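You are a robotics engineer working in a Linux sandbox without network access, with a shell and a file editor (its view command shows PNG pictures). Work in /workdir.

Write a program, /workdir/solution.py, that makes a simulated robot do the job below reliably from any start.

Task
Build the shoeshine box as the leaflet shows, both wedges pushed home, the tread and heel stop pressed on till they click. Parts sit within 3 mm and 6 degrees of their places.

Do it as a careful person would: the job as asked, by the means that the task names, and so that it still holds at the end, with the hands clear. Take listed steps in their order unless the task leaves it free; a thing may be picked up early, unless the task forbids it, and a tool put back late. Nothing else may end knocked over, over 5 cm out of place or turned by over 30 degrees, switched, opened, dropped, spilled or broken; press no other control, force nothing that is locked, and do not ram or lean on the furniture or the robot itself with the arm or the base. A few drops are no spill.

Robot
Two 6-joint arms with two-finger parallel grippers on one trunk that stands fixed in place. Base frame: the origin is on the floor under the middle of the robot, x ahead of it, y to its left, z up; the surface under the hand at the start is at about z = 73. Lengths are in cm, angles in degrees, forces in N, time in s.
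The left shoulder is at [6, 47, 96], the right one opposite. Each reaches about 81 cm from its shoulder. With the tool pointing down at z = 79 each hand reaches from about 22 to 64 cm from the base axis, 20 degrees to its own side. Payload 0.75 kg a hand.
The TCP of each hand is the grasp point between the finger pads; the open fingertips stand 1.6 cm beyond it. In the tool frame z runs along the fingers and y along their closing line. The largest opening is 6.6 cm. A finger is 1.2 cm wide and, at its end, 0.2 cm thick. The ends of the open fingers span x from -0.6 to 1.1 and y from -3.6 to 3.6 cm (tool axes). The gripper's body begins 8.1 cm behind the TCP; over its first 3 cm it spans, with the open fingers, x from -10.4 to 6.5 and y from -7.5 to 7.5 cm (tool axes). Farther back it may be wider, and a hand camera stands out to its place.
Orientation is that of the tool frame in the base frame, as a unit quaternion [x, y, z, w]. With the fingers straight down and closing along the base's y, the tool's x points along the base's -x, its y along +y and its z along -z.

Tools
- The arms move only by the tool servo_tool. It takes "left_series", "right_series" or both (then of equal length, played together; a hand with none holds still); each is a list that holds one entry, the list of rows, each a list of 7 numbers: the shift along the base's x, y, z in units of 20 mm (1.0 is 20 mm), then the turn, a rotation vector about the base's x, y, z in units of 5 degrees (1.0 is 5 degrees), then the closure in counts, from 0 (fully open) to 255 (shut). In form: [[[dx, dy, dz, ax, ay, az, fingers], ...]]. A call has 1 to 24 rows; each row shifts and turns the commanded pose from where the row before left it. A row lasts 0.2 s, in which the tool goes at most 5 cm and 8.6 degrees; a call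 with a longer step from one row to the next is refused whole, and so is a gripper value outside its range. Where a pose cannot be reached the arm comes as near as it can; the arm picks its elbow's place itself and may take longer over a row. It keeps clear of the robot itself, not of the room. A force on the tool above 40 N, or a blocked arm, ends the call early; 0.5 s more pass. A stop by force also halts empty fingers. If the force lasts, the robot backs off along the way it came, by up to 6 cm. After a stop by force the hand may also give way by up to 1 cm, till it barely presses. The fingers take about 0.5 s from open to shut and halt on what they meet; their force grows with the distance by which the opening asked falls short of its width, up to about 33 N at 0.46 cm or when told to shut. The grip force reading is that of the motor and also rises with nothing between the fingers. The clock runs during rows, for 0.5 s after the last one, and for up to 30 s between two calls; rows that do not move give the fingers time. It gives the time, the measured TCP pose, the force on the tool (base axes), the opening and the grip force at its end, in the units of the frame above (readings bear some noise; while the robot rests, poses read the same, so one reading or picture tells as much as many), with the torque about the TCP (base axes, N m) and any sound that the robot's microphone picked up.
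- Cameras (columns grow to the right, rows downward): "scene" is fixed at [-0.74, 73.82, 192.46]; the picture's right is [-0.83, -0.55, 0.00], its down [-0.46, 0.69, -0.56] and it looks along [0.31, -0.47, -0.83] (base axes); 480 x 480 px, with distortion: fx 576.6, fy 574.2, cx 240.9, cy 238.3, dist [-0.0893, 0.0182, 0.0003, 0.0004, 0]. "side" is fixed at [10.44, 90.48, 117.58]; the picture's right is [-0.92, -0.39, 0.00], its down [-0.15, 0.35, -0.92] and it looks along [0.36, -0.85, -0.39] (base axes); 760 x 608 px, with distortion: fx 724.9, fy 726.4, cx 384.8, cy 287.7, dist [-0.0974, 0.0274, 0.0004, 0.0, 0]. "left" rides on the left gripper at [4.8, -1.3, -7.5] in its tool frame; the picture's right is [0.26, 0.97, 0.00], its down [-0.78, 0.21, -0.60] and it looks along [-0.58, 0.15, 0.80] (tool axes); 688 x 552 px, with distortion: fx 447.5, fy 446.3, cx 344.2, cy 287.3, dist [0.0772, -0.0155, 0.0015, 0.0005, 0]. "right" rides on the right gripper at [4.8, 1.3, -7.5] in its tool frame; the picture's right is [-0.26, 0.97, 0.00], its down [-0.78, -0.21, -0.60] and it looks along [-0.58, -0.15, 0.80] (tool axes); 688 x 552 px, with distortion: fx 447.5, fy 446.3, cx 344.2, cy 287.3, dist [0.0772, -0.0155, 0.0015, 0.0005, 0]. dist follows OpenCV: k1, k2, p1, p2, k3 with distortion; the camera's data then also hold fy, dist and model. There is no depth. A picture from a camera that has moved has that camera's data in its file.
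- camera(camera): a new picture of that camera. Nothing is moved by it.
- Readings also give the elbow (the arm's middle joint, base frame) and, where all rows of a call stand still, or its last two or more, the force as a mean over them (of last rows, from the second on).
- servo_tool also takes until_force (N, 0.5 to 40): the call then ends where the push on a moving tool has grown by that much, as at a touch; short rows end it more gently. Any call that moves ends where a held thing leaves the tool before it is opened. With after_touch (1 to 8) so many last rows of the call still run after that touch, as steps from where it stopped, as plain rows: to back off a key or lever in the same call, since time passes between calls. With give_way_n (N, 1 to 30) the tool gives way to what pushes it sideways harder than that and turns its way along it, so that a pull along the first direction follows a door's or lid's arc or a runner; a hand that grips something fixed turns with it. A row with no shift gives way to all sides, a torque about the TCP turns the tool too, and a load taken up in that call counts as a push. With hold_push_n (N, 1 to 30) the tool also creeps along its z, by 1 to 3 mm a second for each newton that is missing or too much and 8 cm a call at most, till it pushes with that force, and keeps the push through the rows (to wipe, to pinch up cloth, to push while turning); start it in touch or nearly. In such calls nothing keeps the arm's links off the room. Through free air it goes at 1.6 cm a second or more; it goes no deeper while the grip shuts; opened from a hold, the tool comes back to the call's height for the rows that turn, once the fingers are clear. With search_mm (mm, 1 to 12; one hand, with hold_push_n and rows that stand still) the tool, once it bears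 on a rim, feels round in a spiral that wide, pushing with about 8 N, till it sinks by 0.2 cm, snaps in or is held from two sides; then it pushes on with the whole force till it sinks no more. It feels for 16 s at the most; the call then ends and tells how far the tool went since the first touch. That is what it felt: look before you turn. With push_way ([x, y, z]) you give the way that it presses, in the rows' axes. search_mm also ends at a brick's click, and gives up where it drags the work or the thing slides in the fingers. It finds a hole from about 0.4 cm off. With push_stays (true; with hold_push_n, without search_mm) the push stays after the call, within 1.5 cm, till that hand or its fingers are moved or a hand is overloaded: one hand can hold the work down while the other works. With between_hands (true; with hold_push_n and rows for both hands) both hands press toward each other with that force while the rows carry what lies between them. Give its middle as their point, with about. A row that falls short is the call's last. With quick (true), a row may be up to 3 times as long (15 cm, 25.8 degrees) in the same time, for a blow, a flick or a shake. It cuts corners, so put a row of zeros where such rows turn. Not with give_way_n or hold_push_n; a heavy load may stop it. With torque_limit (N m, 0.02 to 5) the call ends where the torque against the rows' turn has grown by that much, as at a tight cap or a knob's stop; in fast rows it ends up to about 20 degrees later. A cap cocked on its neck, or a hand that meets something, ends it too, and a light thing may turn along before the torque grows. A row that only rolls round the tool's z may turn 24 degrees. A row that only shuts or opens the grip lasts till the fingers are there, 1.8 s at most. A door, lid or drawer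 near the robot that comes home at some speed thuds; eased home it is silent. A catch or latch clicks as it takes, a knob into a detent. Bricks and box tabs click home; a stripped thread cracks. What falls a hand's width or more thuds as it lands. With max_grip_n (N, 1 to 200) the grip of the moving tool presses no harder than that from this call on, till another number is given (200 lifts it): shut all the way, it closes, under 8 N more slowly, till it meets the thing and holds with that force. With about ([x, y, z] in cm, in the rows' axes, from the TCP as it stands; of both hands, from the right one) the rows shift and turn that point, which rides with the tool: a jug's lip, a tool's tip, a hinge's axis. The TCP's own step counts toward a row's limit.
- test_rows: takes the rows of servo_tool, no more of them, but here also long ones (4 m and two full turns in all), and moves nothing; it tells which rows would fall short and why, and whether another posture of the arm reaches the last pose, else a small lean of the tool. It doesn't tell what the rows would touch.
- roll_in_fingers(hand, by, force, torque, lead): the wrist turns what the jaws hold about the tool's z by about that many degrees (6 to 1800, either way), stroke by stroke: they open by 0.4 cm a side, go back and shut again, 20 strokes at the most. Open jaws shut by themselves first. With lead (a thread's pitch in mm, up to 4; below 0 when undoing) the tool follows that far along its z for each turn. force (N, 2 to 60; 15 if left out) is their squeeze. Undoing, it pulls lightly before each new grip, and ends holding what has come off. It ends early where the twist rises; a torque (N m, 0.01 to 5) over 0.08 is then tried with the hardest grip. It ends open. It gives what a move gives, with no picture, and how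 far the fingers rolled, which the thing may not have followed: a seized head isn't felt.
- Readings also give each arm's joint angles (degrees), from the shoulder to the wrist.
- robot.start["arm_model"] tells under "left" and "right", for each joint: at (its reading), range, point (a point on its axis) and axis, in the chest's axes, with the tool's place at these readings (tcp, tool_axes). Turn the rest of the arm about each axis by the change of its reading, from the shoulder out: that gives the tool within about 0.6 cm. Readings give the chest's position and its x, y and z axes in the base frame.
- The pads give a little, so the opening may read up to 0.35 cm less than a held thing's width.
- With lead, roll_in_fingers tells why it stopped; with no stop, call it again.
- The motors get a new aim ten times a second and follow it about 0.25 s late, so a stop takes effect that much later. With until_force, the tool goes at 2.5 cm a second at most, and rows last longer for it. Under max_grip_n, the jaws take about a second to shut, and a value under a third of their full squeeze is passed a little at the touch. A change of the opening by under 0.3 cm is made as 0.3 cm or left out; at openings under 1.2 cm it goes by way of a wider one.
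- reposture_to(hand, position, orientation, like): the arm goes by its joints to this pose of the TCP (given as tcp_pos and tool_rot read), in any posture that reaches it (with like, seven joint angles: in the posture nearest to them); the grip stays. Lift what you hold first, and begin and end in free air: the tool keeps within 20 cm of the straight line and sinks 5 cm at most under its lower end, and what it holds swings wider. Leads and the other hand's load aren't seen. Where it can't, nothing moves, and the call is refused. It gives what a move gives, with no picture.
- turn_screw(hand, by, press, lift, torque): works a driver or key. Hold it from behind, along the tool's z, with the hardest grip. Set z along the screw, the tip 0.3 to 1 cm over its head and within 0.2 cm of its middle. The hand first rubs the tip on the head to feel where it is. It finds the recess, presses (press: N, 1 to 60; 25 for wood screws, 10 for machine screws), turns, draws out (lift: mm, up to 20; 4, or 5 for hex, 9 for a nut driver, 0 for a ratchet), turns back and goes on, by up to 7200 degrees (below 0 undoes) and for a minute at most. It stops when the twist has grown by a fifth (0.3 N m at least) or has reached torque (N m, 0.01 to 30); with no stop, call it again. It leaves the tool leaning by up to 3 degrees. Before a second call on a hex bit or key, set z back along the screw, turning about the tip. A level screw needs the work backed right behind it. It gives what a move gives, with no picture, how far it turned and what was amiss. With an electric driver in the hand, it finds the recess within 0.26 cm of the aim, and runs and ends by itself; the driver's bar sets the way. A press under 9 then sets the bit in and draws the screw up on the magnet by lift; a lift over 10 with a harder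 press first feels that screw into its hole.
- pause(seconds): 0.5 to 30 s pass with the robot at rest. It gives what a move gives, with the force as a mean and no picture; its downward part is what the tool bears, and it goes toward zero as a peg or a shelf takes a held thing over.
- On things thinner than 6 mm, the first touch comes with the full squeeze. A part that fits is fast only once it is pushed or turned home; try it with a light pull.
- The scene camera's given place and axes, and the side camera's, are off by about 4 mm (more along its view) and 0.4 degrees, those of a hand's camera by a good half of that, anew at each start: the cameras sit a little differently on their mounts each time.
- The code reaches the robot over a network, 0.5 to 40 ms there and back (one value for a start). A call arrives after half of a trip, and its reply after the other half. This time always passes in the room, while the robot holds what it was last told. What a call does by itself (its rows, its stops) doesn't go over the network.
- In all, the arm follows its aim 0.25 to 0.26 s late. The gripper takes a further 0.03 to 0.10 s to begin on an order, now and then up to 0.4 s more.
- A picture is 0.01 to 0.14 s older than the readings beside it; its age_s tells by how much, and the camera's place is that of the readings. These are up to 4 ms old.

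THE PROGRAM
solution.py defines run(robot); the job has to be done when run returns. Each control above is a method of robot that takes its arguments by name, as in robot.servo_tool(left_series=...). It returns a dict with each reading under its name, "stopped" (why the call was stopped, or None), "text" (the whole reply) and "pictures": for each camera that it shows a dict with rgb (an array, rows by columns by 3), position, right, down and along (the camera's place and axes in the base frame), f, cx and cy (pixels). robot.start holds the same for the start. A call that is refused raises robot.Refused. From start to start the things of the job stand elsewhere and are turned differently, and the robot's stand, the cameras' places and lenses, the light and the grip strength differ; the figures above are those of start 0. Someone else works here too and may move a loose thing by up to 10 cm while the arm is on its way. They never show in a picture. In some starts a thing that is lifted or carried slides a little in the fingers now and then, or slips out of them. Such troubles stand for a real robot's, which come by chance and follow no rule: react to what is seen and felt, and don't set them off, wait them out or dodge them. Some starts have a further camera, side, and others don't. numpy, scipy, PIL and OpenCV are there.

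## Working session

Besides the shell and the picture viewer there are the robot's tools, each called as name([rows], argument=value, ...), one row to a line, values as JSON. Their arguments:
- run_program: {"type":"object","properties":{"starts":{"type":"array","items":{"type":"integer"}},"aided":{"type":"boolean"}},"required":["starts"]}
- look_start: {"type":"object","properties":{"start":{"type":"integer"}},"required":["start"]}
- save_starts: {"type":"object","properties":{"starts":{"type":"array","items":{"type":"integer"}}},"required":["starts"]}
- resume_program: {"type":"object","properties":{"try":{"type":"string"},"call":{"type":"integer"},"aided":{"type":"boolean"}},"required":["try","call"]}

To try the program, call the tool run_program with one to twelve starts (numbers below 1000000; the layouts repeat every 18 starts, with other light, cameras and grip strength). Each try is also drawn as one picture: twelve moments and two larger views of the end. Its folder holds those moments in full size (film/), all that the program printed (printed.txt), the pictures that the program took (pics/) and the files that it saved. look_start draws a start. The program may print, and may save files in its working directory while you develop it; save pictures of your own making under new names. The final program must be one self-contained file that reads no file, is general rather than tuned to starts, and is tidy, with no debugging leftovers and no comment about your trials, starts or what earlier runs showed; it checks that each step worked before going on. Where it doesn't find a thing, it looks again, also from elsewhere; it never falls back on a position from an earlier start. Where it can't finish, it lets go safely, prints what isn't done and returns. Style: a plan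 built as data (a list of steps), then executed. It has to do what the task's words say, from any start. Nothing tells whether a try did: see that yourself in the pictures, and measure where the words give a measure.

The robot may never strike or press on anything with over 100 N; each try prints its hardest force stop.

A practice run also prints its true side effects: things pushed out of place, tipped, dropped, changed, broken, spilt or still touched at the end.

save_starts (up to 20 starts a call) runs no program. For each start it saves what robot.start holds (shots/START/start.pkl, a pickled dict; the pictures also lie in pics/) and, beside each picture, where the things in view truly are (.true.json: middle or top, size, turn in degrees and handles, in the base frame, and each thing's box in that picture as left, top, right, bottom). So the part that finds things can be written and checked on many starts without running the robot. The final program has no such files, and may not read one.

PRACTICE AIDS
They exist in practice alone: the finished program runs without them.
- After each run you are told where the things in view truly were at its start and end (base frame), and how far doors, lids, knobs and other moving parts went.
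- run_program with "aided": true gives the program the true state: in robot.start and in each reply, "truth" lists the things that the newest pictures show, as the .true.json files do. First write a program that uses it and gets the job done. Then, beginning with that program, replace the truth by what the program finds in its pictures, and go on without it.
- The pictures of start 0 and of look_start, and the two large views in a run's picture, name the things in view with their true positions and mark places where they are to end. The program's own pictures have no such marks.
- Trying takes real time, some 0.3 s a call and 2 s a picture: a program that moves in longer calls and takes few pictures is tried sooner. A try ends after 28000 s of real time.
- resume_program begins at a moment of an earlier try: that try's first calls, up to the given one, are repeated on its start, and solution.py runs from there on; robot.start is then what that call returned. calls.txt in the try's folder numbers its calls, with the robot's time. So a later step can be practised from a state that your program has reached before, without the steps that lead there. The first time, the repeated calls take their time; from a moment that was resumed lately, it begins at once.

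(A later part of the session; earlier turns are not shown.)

```bash
cd /workdir; cat > /tmp/t.py <<'E'
exec(open('/workdir/dev/lab.py').read())
run='024_start44'
track(run,'bridge',0,800,tol=.15)
L=logof(run)
shop=ck(run,647); A=shop.arms[1]
for i in range(638,649):
    n,kw,r=L[i]
    if 'right_tcp_pos' in r: print(i,n,r.get('right_opening'),A.linkage.forward(readq(r,'right'))[:3,3].round(2),r.get('right_wrist_force'),r.get('right_torque'),len(kw.get('right_series',[[]])[0]))
print([(t.kind.name,t.middle.round(1)) for t in shop.scene.things if np.linalg.norm(t.middle-A.tool[:3,3])<16])
print(shop.scene.surroundings.edge)
V=views(run,shop.rig.calibration,625,640)
ims=[label(cv2.rotate(v.rgb[...,::-1].copy(),cv2.ROTATE_180),str(k)) for k,v in V.items()]
sheet(ims[-4:],2,0.8)
E
python /tmp/t.py; bash dev/cut.sh 024_start44 648 760 "  fit\|hint\|pushed\|found\|stock" 150 | head
```

```text
8 bridge board [35.1, -9.1, 73.7] -82.0 0
91 bridge board [27.9, -2.9, 76.7] 90.0 1
98 bridge board [28.0, -2.9, 73.7] 90.0 0
727 bridge board [41.2, -1.9, 95.1] -89.0 0
737 bridge board [41.4, -2.2, 93.2] -89.0 0
744 bridge board [41.4, -2.2, 93.4] -89.0 0
758 bridge board [41.3, -2.1, 93.6] -89.0 1
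772 bridge board [41.4, -2.1, 88.9] -89.0 0
639 servo_tool 6.57 [27.62 -4.53 77.78] [-2.6, -2.2, -1.1] [0.17, -0.28, -0.05] 5
640 servo_tool 6.57 [27.68 -4.42 77.84] [-0.9, 1.3, -2.1] [0.23, -0.31, -0.13] 4
641 servo_tool 6.57 [27.63 -4.5  77.79] [-4.2, -3.3, -1.4] [0.3, -0.16, -0.1] 4
642 servo_tool 6.57 [27.62 -4.48 77.82] [-3.1, -1.9, -1.6] [0.34, -0.24, -0.15] 4
643 servo_tool 6.53 [27.65 -4.45 77.83] [-0.7, 5.2, 0.0] [-0.32, -0.05, -0.09] 4
644 servo_tool 6.47 [27.73 -4.06 76.64] [-10.0, -8.5, 14.6] [-0.01, -1.26, -0.73] 7
645 servo_tool 6.44 [27.76 -3.99 76.62] [-13.9, -17.3, 19.4] [0.33, -1.87, -0.9] 5
646 servo_tool 6.44 [27.8  -3.95 76.62] [-8.3, -5.4, 22.9] [-0.33, -1.8, -0.93] 5
647 servo_tool 6.57 [27.78 -3.84 76.66] [-4.3, -6.3, 3.2] [0.23, -0.7, -0.21] 7
648 servo_tool 6.6 [ 35.46 -41.69 107.05] [7.2, 2.4, 1.1] [0.15, -0.24, 0.01] 24
[('side board', array([35. , -2.4, 78.3])), ('divider', array([41.3, -6. , 78.2])), ('divider', array([41.2,  1.7, 78.2])), ('floor', array([41.2, -2.2, 73.9])), ('bridge', array([27.9, -3. , 73.7]))]
24.5
 701 ==== checkpoint put in the bridge clock 1605.3 cpu 249
 709 grasp right bridge 3.13 5.5 [0. -0.12 -0.99] [-0. 0.13 -0.99] [49.63 43.7 53.23 6.68 76.94 142.97]
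 711 fit 1 | bridge 1 157 0.90 [-0.04 0.02 0.04 -0.07 -0.01 -0.09]
 720 at grasp [-0.02 -0.03 -0.06 -0.12 0.11 0.15]
 721 closed 5.45 5.5 [-0.01 -0.03 -0.05 -0.12 0.11 0.15]
 733 fit 3 | side board 7 577 0.85 [0.03 -0.04 0.01 -0.02 0.02 0.07] | bridge 1 303 0.74 [0. 0.21 0.03 -0.01 -0.24 -0.23]
 733 fit 3 | end board 1 104 0.78 [-0.01 -0.02 0.01 -0.11 0.06 0.11] | end board 1 221 0.86 [0.01 -0.03 -0.01 -0.14 -0.05 -0.03] | bridge 1 303 0.74 [
 733 seen 6.29 [0.2 0.08 -0.01 0.2 0.23 0.01]
 748 fit 9 | side board 7 1779 0.85 [-0.01 0. -0.02 0.01 0.01 0.01] | bridge 1 1043 0.78 [-0.01 0.01 -0.03 0.11 -0.07 0.12]
 748 fit 9 | end board 1 319 0.80 [0.01 -0.01 0. -0.04 -0.05 -0.07] | end board 1 509 0.83 [0. -0.05 -0.01 -0.25 -0.01 -0. ] | bridge 1 1045 0.78 [-0.
```

View /tmp/a.png

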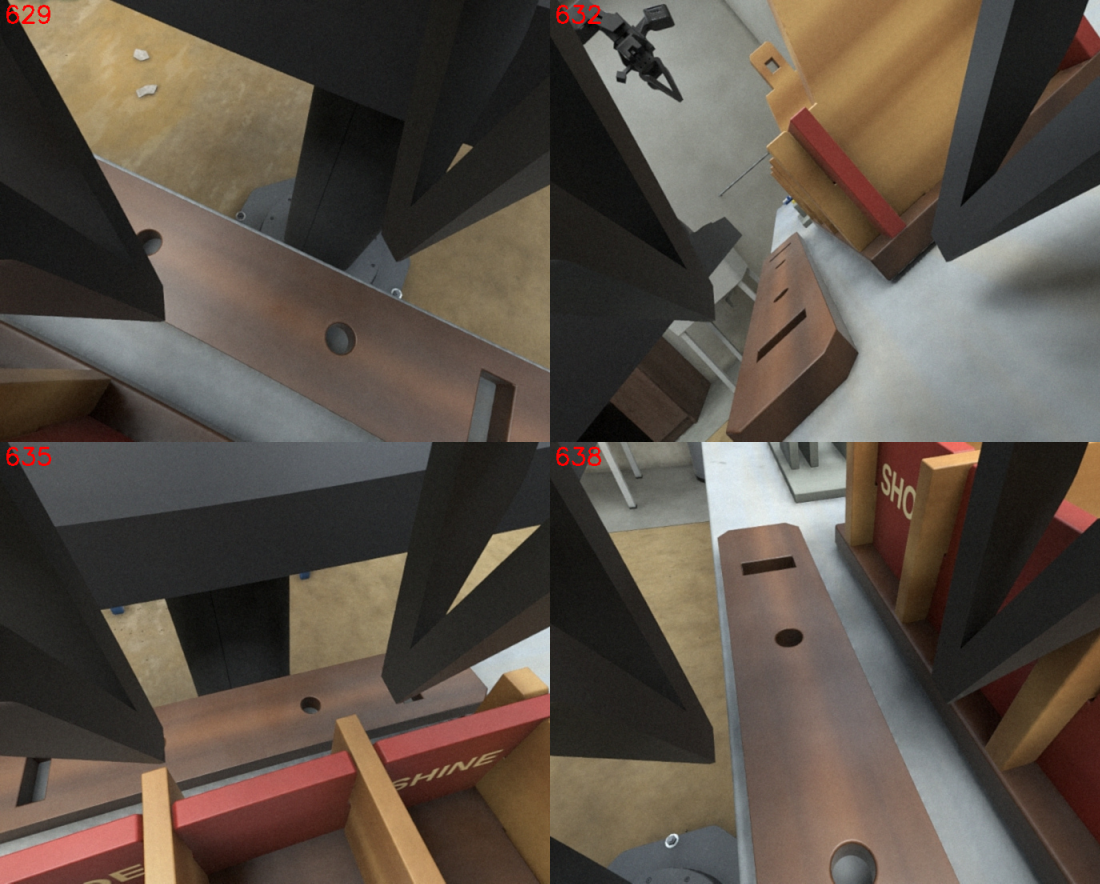

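```bash
cd /workdir; cat src/15*; cat > /tmp/t.py <<'E'
exec(open('/workdir/dev/lab.py').read())
run='024_start44'
L=logof(run)
shop=ck(run,647); A=shop.arms[1]
for i in (643,644,646):
    r=L[i][2]; T=A.linkage.forward(readq(r,'right')); B=hand_balls('right',6.6); P=placed(T,B)
    for t in shop.scene.things:
        d=t.distance(P[:,:3])-P[:,3]
        if d.min()<1.5: k=d.argmin(); print(i,t.kind.name,d.min().round(2),B[k].round(2))
        if t.kind is DIVIDER and i==644:
            q=carry(inverse(T),carry(t.pose,np.array([(x,y,7) for x in(-8,8) for y in (-.45,.45)]))); print(q[np.abs(q[:,1])<8].round(2))
print([ (t['name'],t['centre'],t['yaw']) for t in L[638][2]['truth']][:9])
E
python /tmp/t.py
```

```text
# ---------------------------------------------------------------- the robot's own shape

TIP = 1.7
FINGER_LEVELS = np.array([(TIP, -0.35, 0.8, 0.0, 0.2), (-3.9, -2.35, 2.8, 0.5, 2.7),
                          (-4.6, -2.5, 2.95, 0.6, 2.9), (-7.0, -1.7, 2.1, 1.0, 2.9)])


def finger_points(heights, grown=0.0):
    """Corners of one finger's cross sections, with y counted outward from its pad."""
    rows = [[np.interp(-z, -FINGER_LEVELS[:, 0], column) for column in FINGER_LEVELS.T] for z in heights]
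    return np.array([(x, y, z + grown) for z, x0, x1, y0, y1 in rows
                     for x in (x0 - grown, (x0 + x1) / 2, x1 + grown) for y in (y0 - grown / 2, y1 + grown)])


FINGER_SKIN = finger_points([TIP, 1.1, 0.5, -0.2, -1.0, -1.9, -2.9, -3.9, -4.6, -5.8])
FINGER_SHADE = np.unique(ConvexHull(finger_points(FINGER_LEVELS[:, 0], 0.2)).equations.round(4), axis=0)
HAND_BALLS = np.array(
    [(x, y, -8.65, 1.2) for x in (-2.0, -0.5, 1.0) for y in np.linspace(-6.4, 6.4, 9)]
    + [(3.6, 1.3, -8.5, 1.1), (5.5, 1.3, -8.0, 1.5), (-0.6, 0, -11.6, 3.0), (-0.3, 0, -15.5, 3.4), (0, 0, -20, 3.8),
       (-4.5, 0, -12.2, 2.0), (-7.6, 0, -12.2, 2.9), (-9.6, 0, -11.2, 2.9)])


def hand_balls(side, opening):
    """Balls (x, y, z, radius) in the tool frame that stand for the fingers and the hand."""
    finger = np.c_[FINGER_SKIN, np.zeros(len(FINGER_SKIN))] + np.multiply.outer(opening, [(0, 0.5, 0, 0)])
    hand = np.broadcast_to(HAND_BALLS * (1, SIDES[side], 1, 1) + (0, 0, 0, 0.3), np.shape(opening) + HAND_BALLS.shape)
    return np.concatenate([finger, finger * (1, -1, 1, 1), hand], -2)


def link_balls(linkage, q):
    """Balls (x, y, z, radius) in the base frame that stand for the upper arm and the forearm."""
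    pivots = linkage.chain(q)[1]
    steps = np.linspace(0.15, 1, 6)[:, None]
    spans = [pivots[..., k, None, :] * (1 - steps) + pivots[..., k + 1, None, :] * steps for k in (1, 2)]
    centres = np.concatenate(spans, -2)
    return np.concatenate([centres, np.full(centres.shape[:-1] + (1,), 4.0)], -1)


class Posture:
    """An arm as it truly stands."""

    def __init__(self, linkage, q, opening):
        self.linkage, self.q, self.opening, self.tool = linkage, q, opening, linkage.forward(q)

    def balls(self):
        hand = HAND_BALLS * (1, self.linkage.sign, 1, 1)
        return np.vstack([np.c_[carry(self.tool, hand[:, :3]), hand[:, 3]], link_balls(self.linkage, self.q)])

    def hides(self, eye, points, own):
        hidden = np.zeros(len(points), bool)
        back = inverse(self.tool)
        for s in (1, -1):
            start, ends = (carry(back, p) * (1, s, 1) - Y * self.opening / 2 for p in (eye, points))
            here, there = (p @ FINGER_SHADE[:, :3].T + FINGER_SHADE[:, 3] for p in (start, ends))
            outer = here > 0
            with np.errstate(divide="ignore", invalid="ignore"):
                enter = np.where(there[:, outer] < 0, here[outer] / (here - there)[:, outer], 2).max(1)
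                leave = np.where(there[:, ~outer] > 0, here[~outer] / (here - there)[:, ~outer], 1).min(1)
            hidden |= enter < leave
        if not own:
            balls, rays = self.balls(), points - eye
            length = np.linalg.norm(rays, axis=1, keepdims=True)
            along = rays / length @ (balls[:, :3] - eye).T
            off = ((balls[:, :3] - eye) ** 2).sum(1) - along ** 2
            hidden |= ((off < (balls[:, 3] + 0.4) ** 2) & (along > 0) & (along < length)).any(1)
        return hidden
643 side board 0.9 [ 2.95 -6.2  -4.6   0.  ]
643 divider 0.57 [ 0.22 -6.   -3.9   0.  ]
644 side board 0.64 [-2.5 -6.2 -4.6  0. ]
644 divider 0.42 [ 2.44 -5.55 -2.9   0.  ]
[[ 0.82 -5.67 -5.18]
 [ 1.71 -5.72 -5.31]]
[[-6.74 -5.33 -4.15]
 [-5.85 -5.38 -4.26]]
644 bridge 0.58 [ 0.8 -3.3  1.7  0. ]
646 side board 0.56 [-2.5 -6.2 -4.6  0. ]
646 divider 0.33 [ 2.44 -5.55 -2.9   0.  ]
646 bridge 0.64 [ 0.8 -3.3  1.7  0. ]
[('box floor', [41.3, -2.1, 73.8], 91.0), ('red side board', [35.1, -2.3, 78.2], 91.0), ('red side board', [47.5, -2.0, 78.2], -89.0), ('divider', [41.4, -5.9, 78.2], 1.0), ('divider', [41.3, 1.7, 78.2], 2.0), ('end board', [41.6, -13.6, 82.9], -178.0), ('end board', [41.0, 9.4, 82.9], -178.0), ('bridge board', [28.0, -2.9, 73.7], 90.0), ('red wedge', [50.6, -21.2, 73.8], 55.0)]
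```

```bash
cd /workdir; grep -l "left the tool\|slipped out" runs/0{15,16,19,20,21,24}*/out.txt | while read f; do grep -m3 -H "^[a-z].*\(left the tool\|slipped out\)" $f | cut -c1-130; done; a=$(grep "checkpoint put in the tread" runs/024_start36/out.txt | head -1 | awk '{print $1}'); bash dev/cut.sh 024_start36 $a $((a+175)) "  fit\|hint\|found\|seen" 150 | head -50
```

```text
runs/015_start9/out.txt:put in the side board no. 2: the left arm stopped: stopped in row 6 (left hand): the held thing left the t
runs/020_start26/out.txt:lay the floor ready: the left arm stopped: stopped in row 4 (left hand): the held thing left the tool; th
runs/021_start28/out.txt:put in the bridge: the left arm stopped: stopped in row 14 (left hand): the held thing left the tool; the
runs/024_start43/out.txt:put in the tread: the right arm stopped: stopped in row 18 (right hand): the held thing left the tool; th
runs/024_start44/out.txt:lay the floor ready: the left arm stopped: stopped in row 6 (left hand): the held thing left the tool; th
1213 fit 4 | side board 12 1692 0.79 [-0. 0.01 0.02 -0.06 0.01 -0.01] | footrest 1 462 0.79 [0. 0.01 -0.04 -0.38 0.11 -0.08]
1213 fit 4 | footrest 1 464 0.80 [0.01 0.02 0.02 -0. -0.04 0.03]
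1213 MISFIT footrest [-0.02 -0.05 -0.01 -0.02 -0.02 0.01] [0.07 0.13 -0.2 ] 0.79
1213 ==== checkpoint put in the tread clock 2733.9 cpu 305
1224 grasp right tread 5.19 4.4 [0.68 -0.21 -0.71] [-0.05 0.7 -0.71] [49.23 41.31 57.41 35.8 52.92 -62.91]
1227 fit 1 | tread 1 69 0.85 [-0. 0.03 0.03 0.05 0.15 0.14]
1233 at grasp [-0.09 -0.1 -0.08 -0.05 0.26 -0.13]
1234 closed 3.42 4.4 [0.01 0.02 -0.03 0.2 -0.17 -0. ]
1244 fit 3 | side board 13 1304 0.77 [0.05 -0.05 -0.04 -0.05 -0.05 0.03] | tread 1 182 0.35 [0.03 -0.32 0.1 -0.82 -0.26 -0.57]
1244 fit 3 | footrest 1 245 0.72 [-0.01 0.03 0.01 -0.03 -0.05 -0.07] | tread 1 182 0.36 [0. -0.02 0. 0.02 0.05 -0.12]
1259 fit 9 | side board 13 4235 0.78 [-0.03 0.02 0. 0.04 -0.02 0. ] | tread 1 540 0.33 [-0.02 0.06 -0.05 0.47 -0.05 0.35]
1259 fit 9 | footrest 1 683 0.73 [-0.01 0.03 0.01 0.01 0.12 0.01] | tread 1 535 0.34 [-0. 0.01 0. 0.09 0.02 0.01]
1263 mouth 1.01 [-0.03 0.01 -0. -0.03 0.02 0. ]
1264 pecked 0.77 [0.1 -0.1 0.02 0.1 -0.05 -0.02] [-1.3, -1.1, 1.8]
1270 fit 3 | side board 13 1354 0.80 [-0.02 0.02 -0.01 -0.09 0. -0. ] | tread 1 217 0.42 [-0.04 -0.14 -0.03 0.92 0.49 -0.24]
1270 fit 3 | footrest 1 193 0.66 [0.01 0.01 -0.01 0.01 0.04 0.06] | tread 1 218 0.42 [-0. -0.01 0. 0.01 0.04 -0.02]
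1271 mouth 1.11 [0.02 0.03 -0.01 0.02 0.02 0.01]
1272 pecked 0.76 [0.13 -0.01 0.02 0.13 0. -0.02] [-2.0, -2.1, -1.0]
1279 fit 3 | side board 13 1264 0.79 [0.01 -0.05 0.02 0.01 -0.04 0.05] | tread 1 210 0.47 [-0.02 0.05 -0.03 -0.82 -0.46 -0.42]
1279 fit 3 | footrest 1 190 0.68 [0.01 -0. 0.01 -0.14 0.09 -0.17] | tread 1 210 0.47 [0. 0.01 0. -0.02 -0.07 0.03]
1279 mouth 1.22 [0.16 -0.04 -0.03 0.16 -0.02 0.03]
1280 pecked 0.74 [0.32 -0. 0.02 0.32 0. -0.02] [13.1, 15.5, 6.0]
1288 fit 3 | side board 13 1356 0.79 [-0.02 0. 0.01 0.01 0.04 -0.03] | tread 1 213 0.34 [0.01 0.05 -0. -0.04 -0.31 -0.15]
1288 fit 3 | footrest 1 199 0.67 [-0. 0.01 -0.01 0.03 0.13 -0.14] | tread 1 211 0.34 [0. 0.01 -0. -0.01 -0.02 0.01]
1289 mouth 1.3 [-0.12 -0.03 0.01 -0.12 -0.03 -0.01]
1290 pecked 0.73 [-0.11 -0.03 0.01 -0.11 -0.04 -0.01] [-4.5, -5.3, -0.2]
1300 fit 3 | side board 13 1437 0.80 [0.05 -0. -0.01 -0.01 0.02 -0. ] | tread 1 223 0.50 [-0.03 0.03 -0.13 -0.1 0.35 -0.04]
1300 fit 3 | footrest 1 215 0.70 [0.01 0.03 -0.01 0.14 -0.01 -0.11] | tread 1 223 0.50 [-0. 0. -0. 0.01 0.02 0.03]
1303 mouth 1.05 [0.03 0.11 0. 0.03 0.12 -0. ]
1304 pecked 0.6 [0.16 0.16 0.02 0.16 0.15 -0.02] [11.5, 13.0, 3.2]
1314 fit 3 | side board 13 1315 0.78 [-0. 0.01 -0. -0.03 -0.01 -0.03] | tread 1 219 0.51 [-0.01 0.14 0.13 0.77 -0.13 -0.04]
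1314 fit 3 | footrest 1 209 0.63 [0. 0.01 0. -0.05 -0.12 0.04] | tread 1 219 0.52 [-0. 0.01 0.01 0. -0.09 -0.01]
1317 mouth 1.09 [-0.03 -0.05 0. -0.03 -0.06 -0. ]
1318 pecked 0.72 [0.17 -0.16 0.02 0.17 -0.12 -0.02] [-0.2, -1.9, 2.7]
1325 fit 3 | side board 13 1275 0.81 [-0.02 -0.01 0.01 0.07 0.03 0.03] | tread 1 224 0.52 [-0.04 0.06 0.03 -0.63 -0.53 0.53]
1325 fit 3 | footrest 1 191 0.66 [0.02 -0.01 0.01 -0.02 0.01 -0.07] | tread 1 225 0.54 [-0. -0. -0. 0.05 -0.12 -0.13]
1330 mouth 1.18 [0.07 0.17 -0.01 0.07 0.18 0.01]
1331 pecked 0.75 [0.28 0.09 0.02 0.28 0.1 -0.02] [6.4, 6.3, 4.0]
1337 fit 3 | side board 13 1287 0.80 [0. 0. 0. -0.04 -0.02 -0.02] | tread 1 220 0.61 [-0.02 0.13 0.03 0.41 0.58 -0.36]
1337 fit 3 | footrest 1 203 0.62 [-0. 0.01 0. 0.01 0.01 -0.08] | tread 1 220 0.61 [0. -0. 0. -0.01 0.08 -0.06]
1338 mouth 1.03 [-0.09 -0.13 -0.01 -0.09 -0.13 0.01]
1339 pecked 0.8 [0.11 -0.12 0.03 0.11 -0.1 -0.03] [3.8, 4.8, 2.5]
1347 fit 3 | side board 13 1268 0.81 [0.01 -0.01 -0.02 0.02 0.03 0.01] | tread 1 221 0.61 [-0. 0.11 0.01 -0.38 0.01 -0.03]
1347 fit 3 | footrest 1 190 0.64 [0. 0.02 -0. 0.05 -0.01 -0.02] | tread 1 221 0.61 [0. 0.01 0. 0.03 0.01 -0.02]
1352 mouth 1.2 [0.03 -0. -0.01 0.03 -0.02 0.01]
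1353 pecked 0.81 [0.24 -0.18 0.02 0.24 -0.15 -0.02] [12.3, 12.4, 4.5]
1360 fit 3 | side board 13 1132 0.78 [-0.01 0. 0.01 -0.01 0.02 0.01] | tread 1 218 0.60 [0.01 -0.02 0.01 -0.14 -0.01 0.2 ]
1360 fit 3 | footrest 1 197 0.67 [-0.03 -0. -0.01 0.01 -0.01 -0.08] | tread 1 218 0.60 [0. 0. 0.01 0.01 -0.03 -0.02]
1363 mouth 1.23 [-0.09 0.08 0. -0.09 0.08 -0. ]
1364 pecked 0.33 [-0.07 0.2 0. -0.07 0.2 -0. ] [-6.0, -5.8, -1.8]
```

```bash
cd /workdir; for r in 024_start44 ; do a=$(grep "checkpoint put in the heel" runs/$r/out.txt | head -1 | awk '{print $1}'); bash dev/cut.sh $r $a $((a+110)) "  fit\|hint\|found\|seen" 150 | head -30; done; for s in 38 41 42; do grep -h -A60 "checkpoint put in the bridge" runs/024_start$s/out.txt | grep "pecked\|pushed\|mouth" | head -12 | sed 's/  */ /g' | cut -c1-110; echo; done
```

```text
1312 fit 4 | side board 13 2468 0.70 [0. 0.05 -0. -0.03 0.02 -0.05] | tread 1 370 0.68 [-0.03 -0.1 -0.36 -0.72 0.07 -0.18]
1312 fit 4 | tread 1 370 0.68 [-0.01 -0. -0.01 -0.04 -0.17 0.05]
1312 MISFIT tread [0.06 -0.12 0.09 0.06 -0.08 0.09] [-0.43 -0.04 -0.44] 0.68
1312 ==== checkpoint put in the heel stop clock 2951.7 cpu 363
1321 grasp right heel stop 7.36 4.0 [-0.18 0.19 -0.97] [-0.01 0.97 -0.26] [24.75 23.62 109.14 96.72 61.98 -125.86]
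1324 fit 1 | heel stop 1 73 0.80 [0.12 0.1 -0.01 -0.1 -0.03 -0.27]
1331 at grasp [0.09 -0. 0.05 0.08 -0.12 0.32]
1332 closed 3.89 4.0 [0.07 0.09 0.06 0.17 -0.14 -0. ]
1342 fit 3 | side board 14 1274 0.73 [0.02 0.08 0.01 -0.01 0.04 -0.04] | heel stop 1 139 0.67 [-0. -0.19 -0.08 -5.62 -0.11 0.17]
1342 fit 3 | footrest 1 276 0.76 [0.01 -0.01 0.02 0.31 -0.1 -0.25] | heel stop 1 138 0.67 [-0. -0.01 -0.01 -0.23 0. -0.01]
1359 fit 9 | side board 14 4334 0.76 [-0.01 -0.01 0.01 -0.06 0.01 0.04] | heel stop 1 373 0.63 [-0.03 -0.01 0. -0.55 0.14 -0.09]
1359 fit 9 | footrest 1 905 0.78 [0. 0. 0.02 0.08 0. -0.14] | heel stop 1 373 0.64 [-0. 0. 0.01 -0.15 0.01 -0.02]
1359 mouth 1.26 [0.05 0.01 0. 0.05 0.01 -0. ]
1360 pecked 0.71 [-0.02 -0.07 0. -0.02 -0.07 -0. ] [-2.1, -3.0, 2.2]
1368 fit 3 | side board 14 1539 0.77 [0.03 -0.06 -0.01 0.01 -0.04 -0.05] | heel stop 1 151 0.59 [0.01 -0.03 -0.03 -0.21 -0.09 -0.01]
1368 fit 3 | footrest 1 362 0.76 [-0. 0.01 0. -0.08 0.05 0.1 ] | heel stop 1 150 0.61 [0. 0. 0.01 -0.14 -0.01 -0.02]
1371 mouth 1.23 [0.03 -0.04 0.01 0.03 -0.04 -0.01]
1372 pecked 0.68 [-0.05 -0.08 0. -0.05 -0.07 -0. ] [3.4, 2.5, -1.6]
1378 fit 3 | side board 14 1445 0.77 [0. 0.04 -0. -0.06 -0.01 0.02] | heel stop 1 147 0.61 [-0.01 -0.02 -0.09 -0.94 0.24 -0.09]
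1378 fit 3 | footrest 1 292 0.74 [0. -0.01 0.01 -0. 0.02 0.05] | heel stop 1 147 0.60 [0. 0. 0.01 -0.02 0.01 0. ]
1378 mouth 1.09 [0.06 0.05 0.01 0.06 0.06 -0.01]
1379 pecked 0.59 [0.01 -0. 0.01 0.01 -0. -0.01] [-1.4, 0.2, -0.7]
1385 fit 3 | side board 14 1203 0.75 [0.02 -0.02 -0.03 0. -0.02 -0.09] | heel stop 1 146 0.64 [-0.02 0.02 0.09 -0.2 -0.22 0.14]
1385 fit 3 | footrest 1 388 0.76 [-0.01 -0. 0.01 0.02 0.01 0.18] | heel stop 1 146 0.64 [-0. 0. 0.01 -0.09 -0.02 0.01]
1386 mouth 1.25 [-0.1 0.02 0. -0.1 0.03 -0. ]
1387 pecked 0.73 [-0.12 -0.06 0. -0.12 -0.05 -0. ] [5.3, -0.5, 1.8]
1394 fit 3 | side board 14 1358 0.76 [-0.04 0.03 0.02 -0.05 0.04 -0.01] | heel stop 1 138 0.62 [0.02 0.02 0.03 0.58 -0.02 -0.21]
1394 fit 3 | footrest 1 315 0.74 [0.01 0. -0. 0.03 0. 0.1 ] | heel stop 1 136 0.64 [0. -0. -0.01 0.14 0.02 -0. ]
1399 mouth 1.28 [-0.04 0.08 0. -0.04 0.09 -0. ]
1400 pecked 0.3 [-0.06 0.1 0.01 -0.06 0.1 -0.01] [-0.2, -0.5, -2.7]
 617 mouth 4.85 [-0.02 0.01 -0.03 -0.02 -0. 0.03]
 618 pecked 3.62 [ 0.03 0.08 0.01 0.03 0. -0.01] [7.7, -5.5, -0.9]
 619 pushed 2.67 [ 0.02 0.08 0.04 0.02 0.09 -0.04] [-4.4, 3.8, -3.7]
 620 pushed 1.82 [ 0.11 0.07 0.02 0.11 0.08 -0.02] [-9.1, 8.8, -5.4]
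 621 pushed 1.02 [-0.06 0.03 -0.01 -0.06 0.06 0.01] [2.5, -1.8, -1.9]
 622 pushed 0.13 [-0.1 0. 0.02 -0.1 0.03 -0.02] [10.1, -10.4, -1.7]
 623 pushed 0.13 [-0.17 -0.01 -0.08 -0.16 0.02 0.08] [5.8, -5.8, -1.2]
 624 pushed 0.16 [-0.05 0.01 -0.1 -0.05 0.03 0.1 ] [-11.0, 11.7, -3.0]
 691 mouth 3.3 [-0. 0.03 0.11]
 692 pecked 2.43 [-0. 0.03 -0.06] [-0.2, -0.5, -1.2]
 693 pushed 1.68 [-0. 0.01 0.02] [-8.0, 5.3, -4.5]
 694 pushed 0.97 [0. 0.08 0.04] [-4.5, 5.4, 1.6]

 900 mouth 4.4 [-0.02 -0.01 0.04 -0.02 -0. -0.04]
 901 pecked 3.85 [ 0.06 0.03 -0.02 0.06 0.08 0.02] [2.8, -3.9, -0.7]
 902 pushed 3.12 [ 0.17 0.04 0.02 0.18 0.07 -0.02] [-7.8, 8.6, -5.9]
 903 pushed 2.53 [ 0.1 -0.05 -0.07 0.1 -0.03 0.07] [8.9, -10.2, 1.0]
 904 pushed 1.86 [ 0.15 0.04 -0.02 0.15 0.05 0.02] [1.1, -1.1, -2.2]
 905 pushed 1.21 [ 0.14 0.03 -0.04 0.14 0.03 0.04] [-9.2, 9.2, -4.7]
 906 pushed 0.59 [ 0.15 0.05 -0.03 0.15 -0. 0.03] [0.1, -0.9, -1.7]
 907 pushed 0.12 [ 0.09 0.05 -0.05 0.09 -0.01 0.05] [-4.9, 5.6, -3.0]
 908 pushed 0.1 [-0.02 -0.03 -0.07 -0.02 -0.01 0.07] [2.6, -3.2, 0.4]
 909 pushed 0.09 [-0.11 -0.01 -0.17 -0.11 -0.06 0.17] [5.0, -6.9, 0.7]
 999 mouth 3.26 [-0. -0. -0.]
1000 pecked 2.55 [-0. 0.25 0.07] [-9.3, 10.5, -2.4]

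 578 mouth 4.64 [-0.03 0.06 -0.03 -0.03 0.05 0.03]
 579 pecked 4.25 [-0.09 0.07 -0.15 -0.09 0.02 0.15] [-11.5, 13.5, -5.1]
 585 mouth 4.59 [-0.02 0.02 0.15 -0.01 0.02 -0.15]
 586 pecked 3.36 [-0.04 0.01 0.04 -0.04 0.06 -0.04] [6.5, -7.6, -1.7]
 587 pushed 2.71 [-0.06 -0.05 0. -0.06 -0.03 -0. ] [9.4, -9.7, 2.1]
 588 pushed 1.86 [ 0.03 -0.03 0.02 0.03 -0.04 -0.02] [-1.6, 2.1, -1.4]
 589 pushed 0.82 [ 0.03 -0.01 0.02 0.03 0.02 -0.02] [-3.0, 2.4, -4.2]
 590 pushed 0.23 [ 0. -0.02 -0.01 0. 0.05 0.01] [-11.8, 12.0, -4.0]
 591 pushed 0.07 [-0.12 -0.05 -0.07 -0.11 -0.03 0.07] [-1.1, 1.4, -1.4]
 592 pushed 0.06 [-0.03 -0. -0.02 -0.03 -0.03 0.02] [-9.5, 10.0, -3.7]
 683 mouth 3.22 [ 0. -0.01 -0.02]
 684 pecked 2.48 [ 0. -0.08 0.06] [-4.4, 3.2, -3.6]
```

```bash
cd /workdir; cat > dev/jams.py <<'E'
import glob,sys,os,re
for d in sorted(x for p in sys.argv[1:] for x in glob.glob('/workdir/runs/'+p+'*')):
    seq=[];cur=''
    for l in open(d+'/out.txt'):
        w=l.split()
        if '==== checkpoint' in l: cur=l.split('checkpoint ')[1].split(' clock')[0][11:]; seq=[]
        elif ' pecked' in l:
            if seq and (len(seq)>1 or len(sys.argv)>9 or any(k in cur for k in('side','divi','bridge','foot'))): print(os.path.basename(d),w[0],cur,' '.join(seq),'-> then',w[2])
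            seq=[w[2]]
        elif ' pushed' in l or ' wiggled' in l: seq.append(w[2]+'w'*(' wig' in l))
E
python dev/jams.py 021 024 | grep -v start40
```

```text
021_start27 713 wedge no. 1 3.27 3.16 3.09 3.1 -> then 3.36
021_start28 714 bridge 4.25 -> then 3.47
021_start28 1156 footrest 1.22 -> then 0.73
021_start30 521 side board no. 2 3.42 -> then 3.26
021_start30 530 side board no. 2 3.26 -> then 3.13
021_start30 676 divider no. 2 3.36 -> then 3.27
021_start30 684 divider no. 2 3.27 -> then 3.33
021_start30 701 divider no. 2 3.33 -> then 2.78
021_start34 498 divider no. 2 3.29 -> then 3.27
021_start34 506 divider no. 2 3.27 -> then 3.11
021_start34 581 bridge 4.29 -> then 3.52
021_start34 783 wedge no. 2 3.25 3.12 3.09 3.03 -> then 3.08
021_start35 527 divider no. 1 3.46 -> then 3.19
021_start35 539 divider no. 1 3.19 -> then 2.81
021_start35 754 wedge no. 1 3.25 3.09 3.06 3.03 -> then 3.37
024_start36 885 wedge no. 2 2.52 2.36 2.38 2.36 -> then 2.47
024_start37 479 divider no. 1 3.21 -> then 2.92
024_start37 548 divider no. 2 3.4 -> then 3.13
024_start37 623 bridge 4.3 -> then 3.55
024_start37 699 wedge no. 1 2.55 2.4 2.38 2.37 -> then 2.36
024_start41 837 divider no. 2 3.37 -> then 3.06
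024_start41 1017 wedge no. 1 2.55 2.43 2.4 2.42 -> then 2.59
024_start42 586 bridge 4.25 -> then 3.36
024_start43 426 side board no. 2 3.04 2.1 1.17 0.36 0.34 0.31 -> then 3.17
024_start43 636 bridge 3.93 -> then 3.78
024_start44 764 bridge 4.25 -> then 3.61
```

```bash
cd /workdir; cp -r src /tmp/src_ctx11; sed -n '300,351p' src/25*; sed -n '/^def scan/,$p' src/20*; cat src/65*
```

```text
def table_plan(things, usable=None):
    """A function that tells how far points lie, seen from above, from the things and from what is not usable."""
    free = np.ones(MAP_SIZE[1::-1], np.uint8) if usable is None else usable.copy()
    for thing in things:
        cv2.fillConvexPoly(free, cv2.convexHull(cells_of(thing.skin)), 0)
    gaps = (cv2.distanceTransform(free, cv2.DIST_L2, 5) - cv2.distanceTransform(1 - free, cv2.DIST_L2, 5)) * CELL

    def gap(points):
        cells = cells_of(points).clip(0, np.subtract(MAP_SIZE[:2], 1))
        return gaps[cells[..., 1], cells[..., 0]]

    return gap


class Surroundings:
    """Which part of the table top is there for the work, and the room taken by whatever else stands about."""

    CORNER, SIZE = np.array([0, -90, TABLE]), (110, 180, 50)

    def __init__(self, views, pairs, things, white):
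        kit = np.vstack([thing.skin for thing in things])
        bare, nearest = Atlas(views, "bare", white).level(0), cells_of(kit)[:, 0].min()
        right, left = cells_of(np.array([(0, -25), (0, 30)]))[:, 1]
        edge = np.flatnonzero(np.r_[0, np.percentile(bare[right:left, :nearest], 65, axis=0)] < 0.5)[-1]
        end = np.flatnonzero(np.r_[0, np.percentile(bare[:right, edge + 8:edge + 80], 65, axis=1)] < 0.5)[-1]
        self.edge = MAP_CORNER[0] + edge * CELL
        rim = cv2.convexHull(cells_of(np.vstack([kit, kit * Y + self.edge * X])))
        self.top = cv2.fillConvexPoly(np.zeros(MAP_SIZE[1::-1], np.uint8), rim, 1)
        inside = table_plan([], self.top)
        self.top = cv2.dilate(self.top, np.ones((9, 9)))
        self.top[:end + 1] = self.top[:, :edge] = 0

        points, miss, sine = meetings(np.array([view.pose for view in views]), pairs)
        points = points[(np.abs(miss) < 0.003) & (sine > 0.12) & (points[:, 2] > TABLE + 1) & (points[:, 0] > 22)]
        points = points[cKDTree(points).query_ball_point(points, 0.5, return_length=True) > 2]
        points = points[(np.min([thing.distance(points) for thing in things], 0) > 1.5) & (inside(points) < 5)]
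        gaudy = Atlas(views, "gaudy", white, things)
        spots = np.argwhere(np.dstack([gaudy.level(k) for k in range(0, 45, 3)]) > 0.6)
        spots = MAP_CORNER + CELL * spots[:, (1, 0, 2)] * (1, 1, 3)
        apart_from = table_plan([thing for thing in things if thing.kind.reach < 4 or thing.kind is TRAY])
        points = np.vstack([points, spots[(inside(spots) < -1.5) & (apart_from(spots) > 9) & (spots[:, 0] > 22)]])
        grid = np.stack(np.meshgrid(*map(np.arange, self.SIZE[:2]), indexing="ij"), -1)
        height = np.minimum(0.9 * (-inside(grid + self.CORNER[:2]) - 7), 12)
        height[:19] = -1
        cells = np.round(points - self.CORNER).astype(int)
        cells = cells[((cells >= 0) & (cells < self.SIZE)).all(1)]
        np.maximum.at(height, (cells[:, 0], cells[:, 1]), cells[:, 2])
        self.field = (distance_transform_edt(np.arange(self.SIZE[2]) > height[..., None]) - 1.5).astype(np.float32)

    def distance(self, points):
        cells = np.round(points - self.CORNER).astype(int).clip(0, np.subtract(self.SIZE, 1))
        return self.field[cells[..., 0], cells[..., 1], cells[..., 2]]
def scan(views, group, things, count=3):
    """The few best motions, of many within the group's spread, for bringing its outline onto edges."""
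    random, shown = np.random.default_rng(0), []
    pivot = np.mean([thing.middle for thing in group.things], 0) if group.pivot is None else group.pivot
    for view in views:
        lines = zip(*(outline(view, thing, things, 70 // len(group.things)) for thing in group.things))
        points, ways, weight = (np.concatenate(column) for column in lines)
        if len(points) > 3:
            edges = grain(cv2.GaussianBlur(view.rgb.astype(np.float32), (0, 0), 1)) * view.open_pixels[..., None]
            shown.append((view, points, ways, weight, edges, view.matrix[0, 0] / np.linalg.norm(view.eye - pivot)))
    if not shown:
        return []

    def scores(tries, blur):
        moves, total = motions(tries @ group.spread.T, pivot), 0
        for view, points, ways, weight, edges, scale in shown:
            pixels, inside = view.project(carry(moves, points))
            dx, dy = np.moveaxis(unit(view.project(carry(moves, points + 0.05 * ways))[0] - pixels), -1, 0)
            seen = sample(cv2.GaussianBlur(edges, (0, 0), blur * scale), pixels)
            total = total + ((seen[..., 0] * (dx * dx - dy * dy) + seen[..., 1] * 2 * dx * dy) * inside) @ weight
        return total

    sizes = np.linalg.norm(group.spread, axis=0) * np.repeat([1, np.radians(group.things[0].kind.reach)], 3)
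    tries = random.uniform(-1, 1, (2500, 6))
    ranked, best = tries[np.argsort(-scores(tries, 0.28))], []
    while len(ranked) and len(best) < 10:
        best.append(ranked[0])
        ranked = ranked[np.abs((ranked - ranked[0]) * sizes).max(1) > 0.7]
    for blur in (0.22, 0.15, 0.1, 0.08):
        steps = random.normal(0, 1, (len(best), 40, 6)) * np.minimum(blur / sizes, 0.3)
        tries = np.array(best)[:, None] + steps * (np.arange(40) > 0)[:, None]
        found = scores(tries.reshape(-1, 6), blur).reshape(len(best), -1)
        best, found = tries[np.arange(len(best)), found.argmax(1)], found.max(1)
    kept = []
    for k in np.argsort(-found):
        if found[k] > 0.6 * found.max() and all(np.abs((best[k] - other) * sizes).max() > 0.4 for other in kept):
            kept.append(best[k])
    return motions(np.reshape(kept[:count], (-1, 6)) @ group.spread.T, pivot)


# ---------------------------------------------------------------- pressing parts home

TOPS = {TREAD: (0, 0, 0.8), HEEL: (0, 0, 1.4)}


@dataclass
class Push:
    """A hand that pushes a part along a way, from the pose in which it begins to."""
    arm: Arm
    part: Thing
    start: np.ndarray
    way: np.ndarray

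    @property
    def gone(self):
        return (carry(self.arm.tool, TIP * Z) - carry(self.start, TIP * Z)) @ self.way


def lean_on(rig, pushes, forces, enough):
    """Pushes with both hands at once, with one force after the other, till that is enough; then eases off."""
    try:
        for force in forces:
            aims = {push.arm: [push.arm.aim_to_push(shifted(push.start, push.gone * push.way), force * push.way)] * 3
                    for push in pushes}
            short = rig.play(aims)
            note("  lean", force, [round(p.gone, 2) for p in pushes], [(carry(p.arm.tool, TIP * Z) - carry(p.start, TIP * Z)) for p in pushes], [rig.reply[p.arm.side + "_wrist_force"] for p in pushes], short)
            if short or enough():
                break
    finally:
        rig.play({push.arm: [push.arm.aim_for(push.arm.q)] * 3 for push in pushes})


def left_to_right(parts):
    return sorted(parts, key=lambda part: -part.middle[1])


def drive_wedges(shop):
    """Takes a wedge in each hand and pushes them toward each other till they bind, so that the box stays where it is."""
    rig, wedges, pushes, travels = shop.rig, left_to_right(shop.built(WEDGE)), [], []
    choices = [grasp for grasp in GRASPS[WEDGE] if grasp.width == 1.0]
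    for arm in shop.arms:
        shop.park(arm)
    try:
        for arm, wedge in zip(shop.arms, wedges):
            other, home = rig.other(arm), target(shop, WEDGE, wedge.seat)
            way = home[:3, 0]
            shift = ((home - wedge.pose)[:3, 3] @ way + 0.3) * way
            costs = hold_costs(shop.scene, arm, choices, wedge.pose[None], [shift], shop.scene.things)[0]
            postures = arm.solve(wedge.pose @ np.array([grasp.pose for grasp in choices]))
            costs[~(ball_gap(bulk(arm, postures), bulk(other, other.q)) > 3)] = np.inf
            if np.isinf(costs.min()):
                raise Trouble("no hand gets at the wedge")
            shop.reach_for(arm, wedge, choices[costs.argmin()])
            pushes.append(Push(arm, wedge, arm.tool, way))
            travels.append((home - wedge.pose)[:3, 3] @ way)
        note(" travels", travels)
        for push, travel in zip(pushes, travels):
            rig.slide(push.arm, shifted(push.start, max(travel, 0) * push.way), 0.2)
        lean_on(rig, pushes, (2, 3, 4, 4, 4), lambda: sum(push.gone for push in pushes) > sum(travels) + 0.45)
    finally:
        for push in pushes:
            shop.let_go(push.arm)
    for wedge in wedges:
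        wedge.home = misfit(shop, wedge)[0, 0] > -0.05
    if not all(wedge.home for wedge in wedges):
        raise Trouble("the wedges are not home")


def click_on(shop):
    """Presses on the tread and the heel stop at once with shut fingertips, so that the footrest stays level."""
    rig, parts, pushes, obstacle = shop.rig, left_to_right(shop.built(TREAD, HEEL)), [], None
    for arm, part in zip(shop.arms, parts):
        shop.park(arm)
        start = best_poke(shop.scene, arm, part, carry(part.pose, TOPS[part.kind]), -Z, -0.3 * Z, obstacle)[1]
        if start is None:
            raise Trouble(f"no fingertip gets at the {part.kind.name}")
        pushes.append(Push(arm, part, start, -Z))
        obstacle = bulk(arm, arm.solve(np.array([start, backed(start, 5.5)]))).reshape(-1, 4)
        note(" poke", arm.side, start[:3, 2], start[:3, 1], arm.solve(start))
    for push in pushes:
        rig.grip(push.arm, 0)
        shop.travel(push.arm, backed(push.start, 5.5), 0.5)
    for push in pushes:
        rig.settle(push.arm, shifted(push.start, 0.6 * Z), within=(0.12, 0.12, 0.15), step=0.8)
    try:
        rig.play({push.arm: push.arm.aims_along(rig.line(push.arm, push.start, 0.2), 1) for push in pushes})
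        lean_on(rig, pushes, (5, 10, 15, 20, 24, 28, 28, 31, 31, 34, 34, 37, 37, 40), lambda: rig.snaps >= len(parts))
    finally:
        rig.play({push.arm: push.arm.aims_along(rig.line(push.arm, shifted(push.start, Z), 0.4), 1) for push in pushes})
        for push in pushes:
            rig.slide(push.arm, backed(push.arm.tool), 0.8)
    for part in parts:
        part.home = misfit(shop, part)[:, 2].mean() < (0.2 if rig.snaps >= len(parts) else 0.03)
    if not all(part.home for part in parts):
        raise Trouble("the tread or the heel stop is not home")
```

```bash
cd /workdir; python - <<'E'
exec(open('/tmp/ed.py').read())
# finger skin
block('15','def finger_points(','FINGER_SHADE','''def finger_points(heights, grown=0.0):
    """Points round one finger's cross sections, with y counted outward from its pad, too close for a board between."""
    rows = [[np.interp(-z, -FINGER_LEVELS[:, 0], column) for column in FINGER_LEVELS.T] for z in heights]
    return np.array([(x, y, z + grown) for z, x0, x1, y0, y1 in rows
                     for y, step in ((y0 - grown / 2, 2.5), (y1 + grown, 0.85))
                     for x in np.linspace(x0 - grown, x1 + grown, max(int((x1 - x0) / step) + 2, 3))])


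FINGER_SKIN = finger_points([TIP, 1.1, 0.5, -0.2, -1.0, -1.9, -2.9, -3.9, -4.6, -5.8])
''')
# settle
sub('30','''        local = np.zeros(3) if point is None else carry(inverse(arm.tool), point)
        for _ in range(tries):
            self.slide(arm, goal, step)
            arm.trim += 0.45 * np.clip(arm.q - arm.solve(goal), -1, 1)
''','''        local, trim = np.zeros(3) if point is None else carry(inverse(arm.tool), point), arm.trim
        for attempt in range(tries):
            self.slide(arm, goal, step)
            if attempt and apart(arm.tool, goal)[0] > 0.85:
                arm.trim = trim
                self.slide(arm, arm.tool)
                raise Trouble(f"something is in the way of the {arm.side} hand")
            arm.trim = arm.trim + 0.45 * np.clip(arm.q - arm.solve(goal), -1, 1)
''')
# slides
sub('50',"best = least = (max(group.support + 0.15, 0.6), frame())","best = least = (max(group.support + 0.15, 0.6 if len(views) > 1 else 0.75), frame())")
# free places
sub('55','''    gap, surroundings = table_plan(others)(points).min(1), shop.scene.surroundings
    kept = np.flatnonzero((gap > 1.3) & (table_plan([], surroundings.top)(points).min(1) > 0.3))[:500]
    kept = kept[surroundings.distance(points[kept]).min(1) > 1]
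''','''    plan, surroundings = table_plan(others), shop.scene.surroundings
    gap = plan(points).min(1)
    kept = np.flatnonzero((gap > 1.3) & (table_plan([], surroundings.top)(points).min(1) > 0.3))[:500]
    points = carry(poses[kept], np.vstack([kind.skin, (kind.skin + kind.middle) / 2]))
    gap[kept] = plan(points).min(1)
    kept = kept[(gap[kept] > 1.3) & (surroundings.distance(points).min(1) > 1)]
''')
# bridge eviction
sub('60',"evicts = crowded = crowded | (abs(carry(inverse(ways[0, -1]), skin.mean(0))[1]) < 13.2)",
 "evicts = crowded = crowded | (np.abs(carry(inverse(ways[0, -1]), skin.mean(0))[:2]) < (19, 13.2)).all()")
sub('60','''    return shop.needed(BRIDGE)[0] if shop.reserved[-1].kind is BRIDGE else None
''','''    bridge = shop.needed(BRIDGE)[0]
    if shop.reserved[-1].kind is BRIDGE and (bridge not in cleared or table_plan(shop.reserved[1:-1])(bridge.skin).min() < 0.1):
        cleared.append(bridge)
        return bridge
    return None
''')
# half entries
sub('60','''    @property
    def left(self):
        """How far the part still is from its seat."""
        return (carry(self.goal, np.mean(self.joint.touches, 0)) - self.tip) @ self.goal[:3, :3] @ self.joint.way
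''','''    @property
    def lefts(self):
        """How far each touch of the part still is from its place."""
        return -beside(self.kind, self.part.pose, self.goal) @ self.joint.way

    @property
    def left(self):
        return self.lefts.mean()
''')
sub('60',"if self.left < joint.entry - self.BITE and self.push_in():","if self.left < joint.entry - self.BITE and not self.caught() and self.push_in():")
sub('60','''    def push_in(self):''','''    def caught(self):
        """Says whether a long part has gone in at one end only and swung in the fingers. That swing is taken back."""
        if np.ptp(self.joint.touches, axis=0).max() < 9:
            return False
        self.watch([self.shop.picture(self.eye)], 0, 0.12)
        if np.ptp(self.lefts) < 0.35 or self.lefts.max() < self.joint.entry - 0.25:
            return False
        note("  CAUGHT", self.lefts)
        self.rig.slide(self.arm, self.tool_at(self.lefts.max()), 0.2)
        return True

    def push_in(self):''')
sub('60',"return self.left < rest + self.joint.spare","return self.left < rest + max(self.joint.spare, 0.4 * (self.joint.entry - rest))")
sub('60',"self.tool_at(self.joint.entry - 0.55), 0.2)","self.tool_at(self.joint.entry - 0.5), 0.2)")
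E
sed -n '/    def look/,/return views/p' src/50* | head -12; python - <<'E'
import numpy as np
exec(open('/workdir/src/00_geometry.py').read());exec(open('/workdir/src/15_body.py').read()); print(len(FINGER_SKIN))
E
```

```text
    def look(self, arm, targets, point, count, views=(), distances=(18, 24, 30), spared=()):
        """Adds pictures from those places that tell most about the targets near a point.

        Room is spared for postures that the other arm is about to take.
        """
        other, views = self.rig.other(arm), list(views)
        self.rig.grip(arm, WIDEST)
        obstacle = np.vstack([bulk(other, q) for q in (other.q, *spared) if np.isfinite(q).all()])
        postures, costs = vantages(self.scene, arm, obstacle, point, distances)
        some = np.random.default_rng(int(self.rig.reply["clock"])).permutation(len(costs))[:45]
        postures, costs = postures[some], costs[some]

87
```

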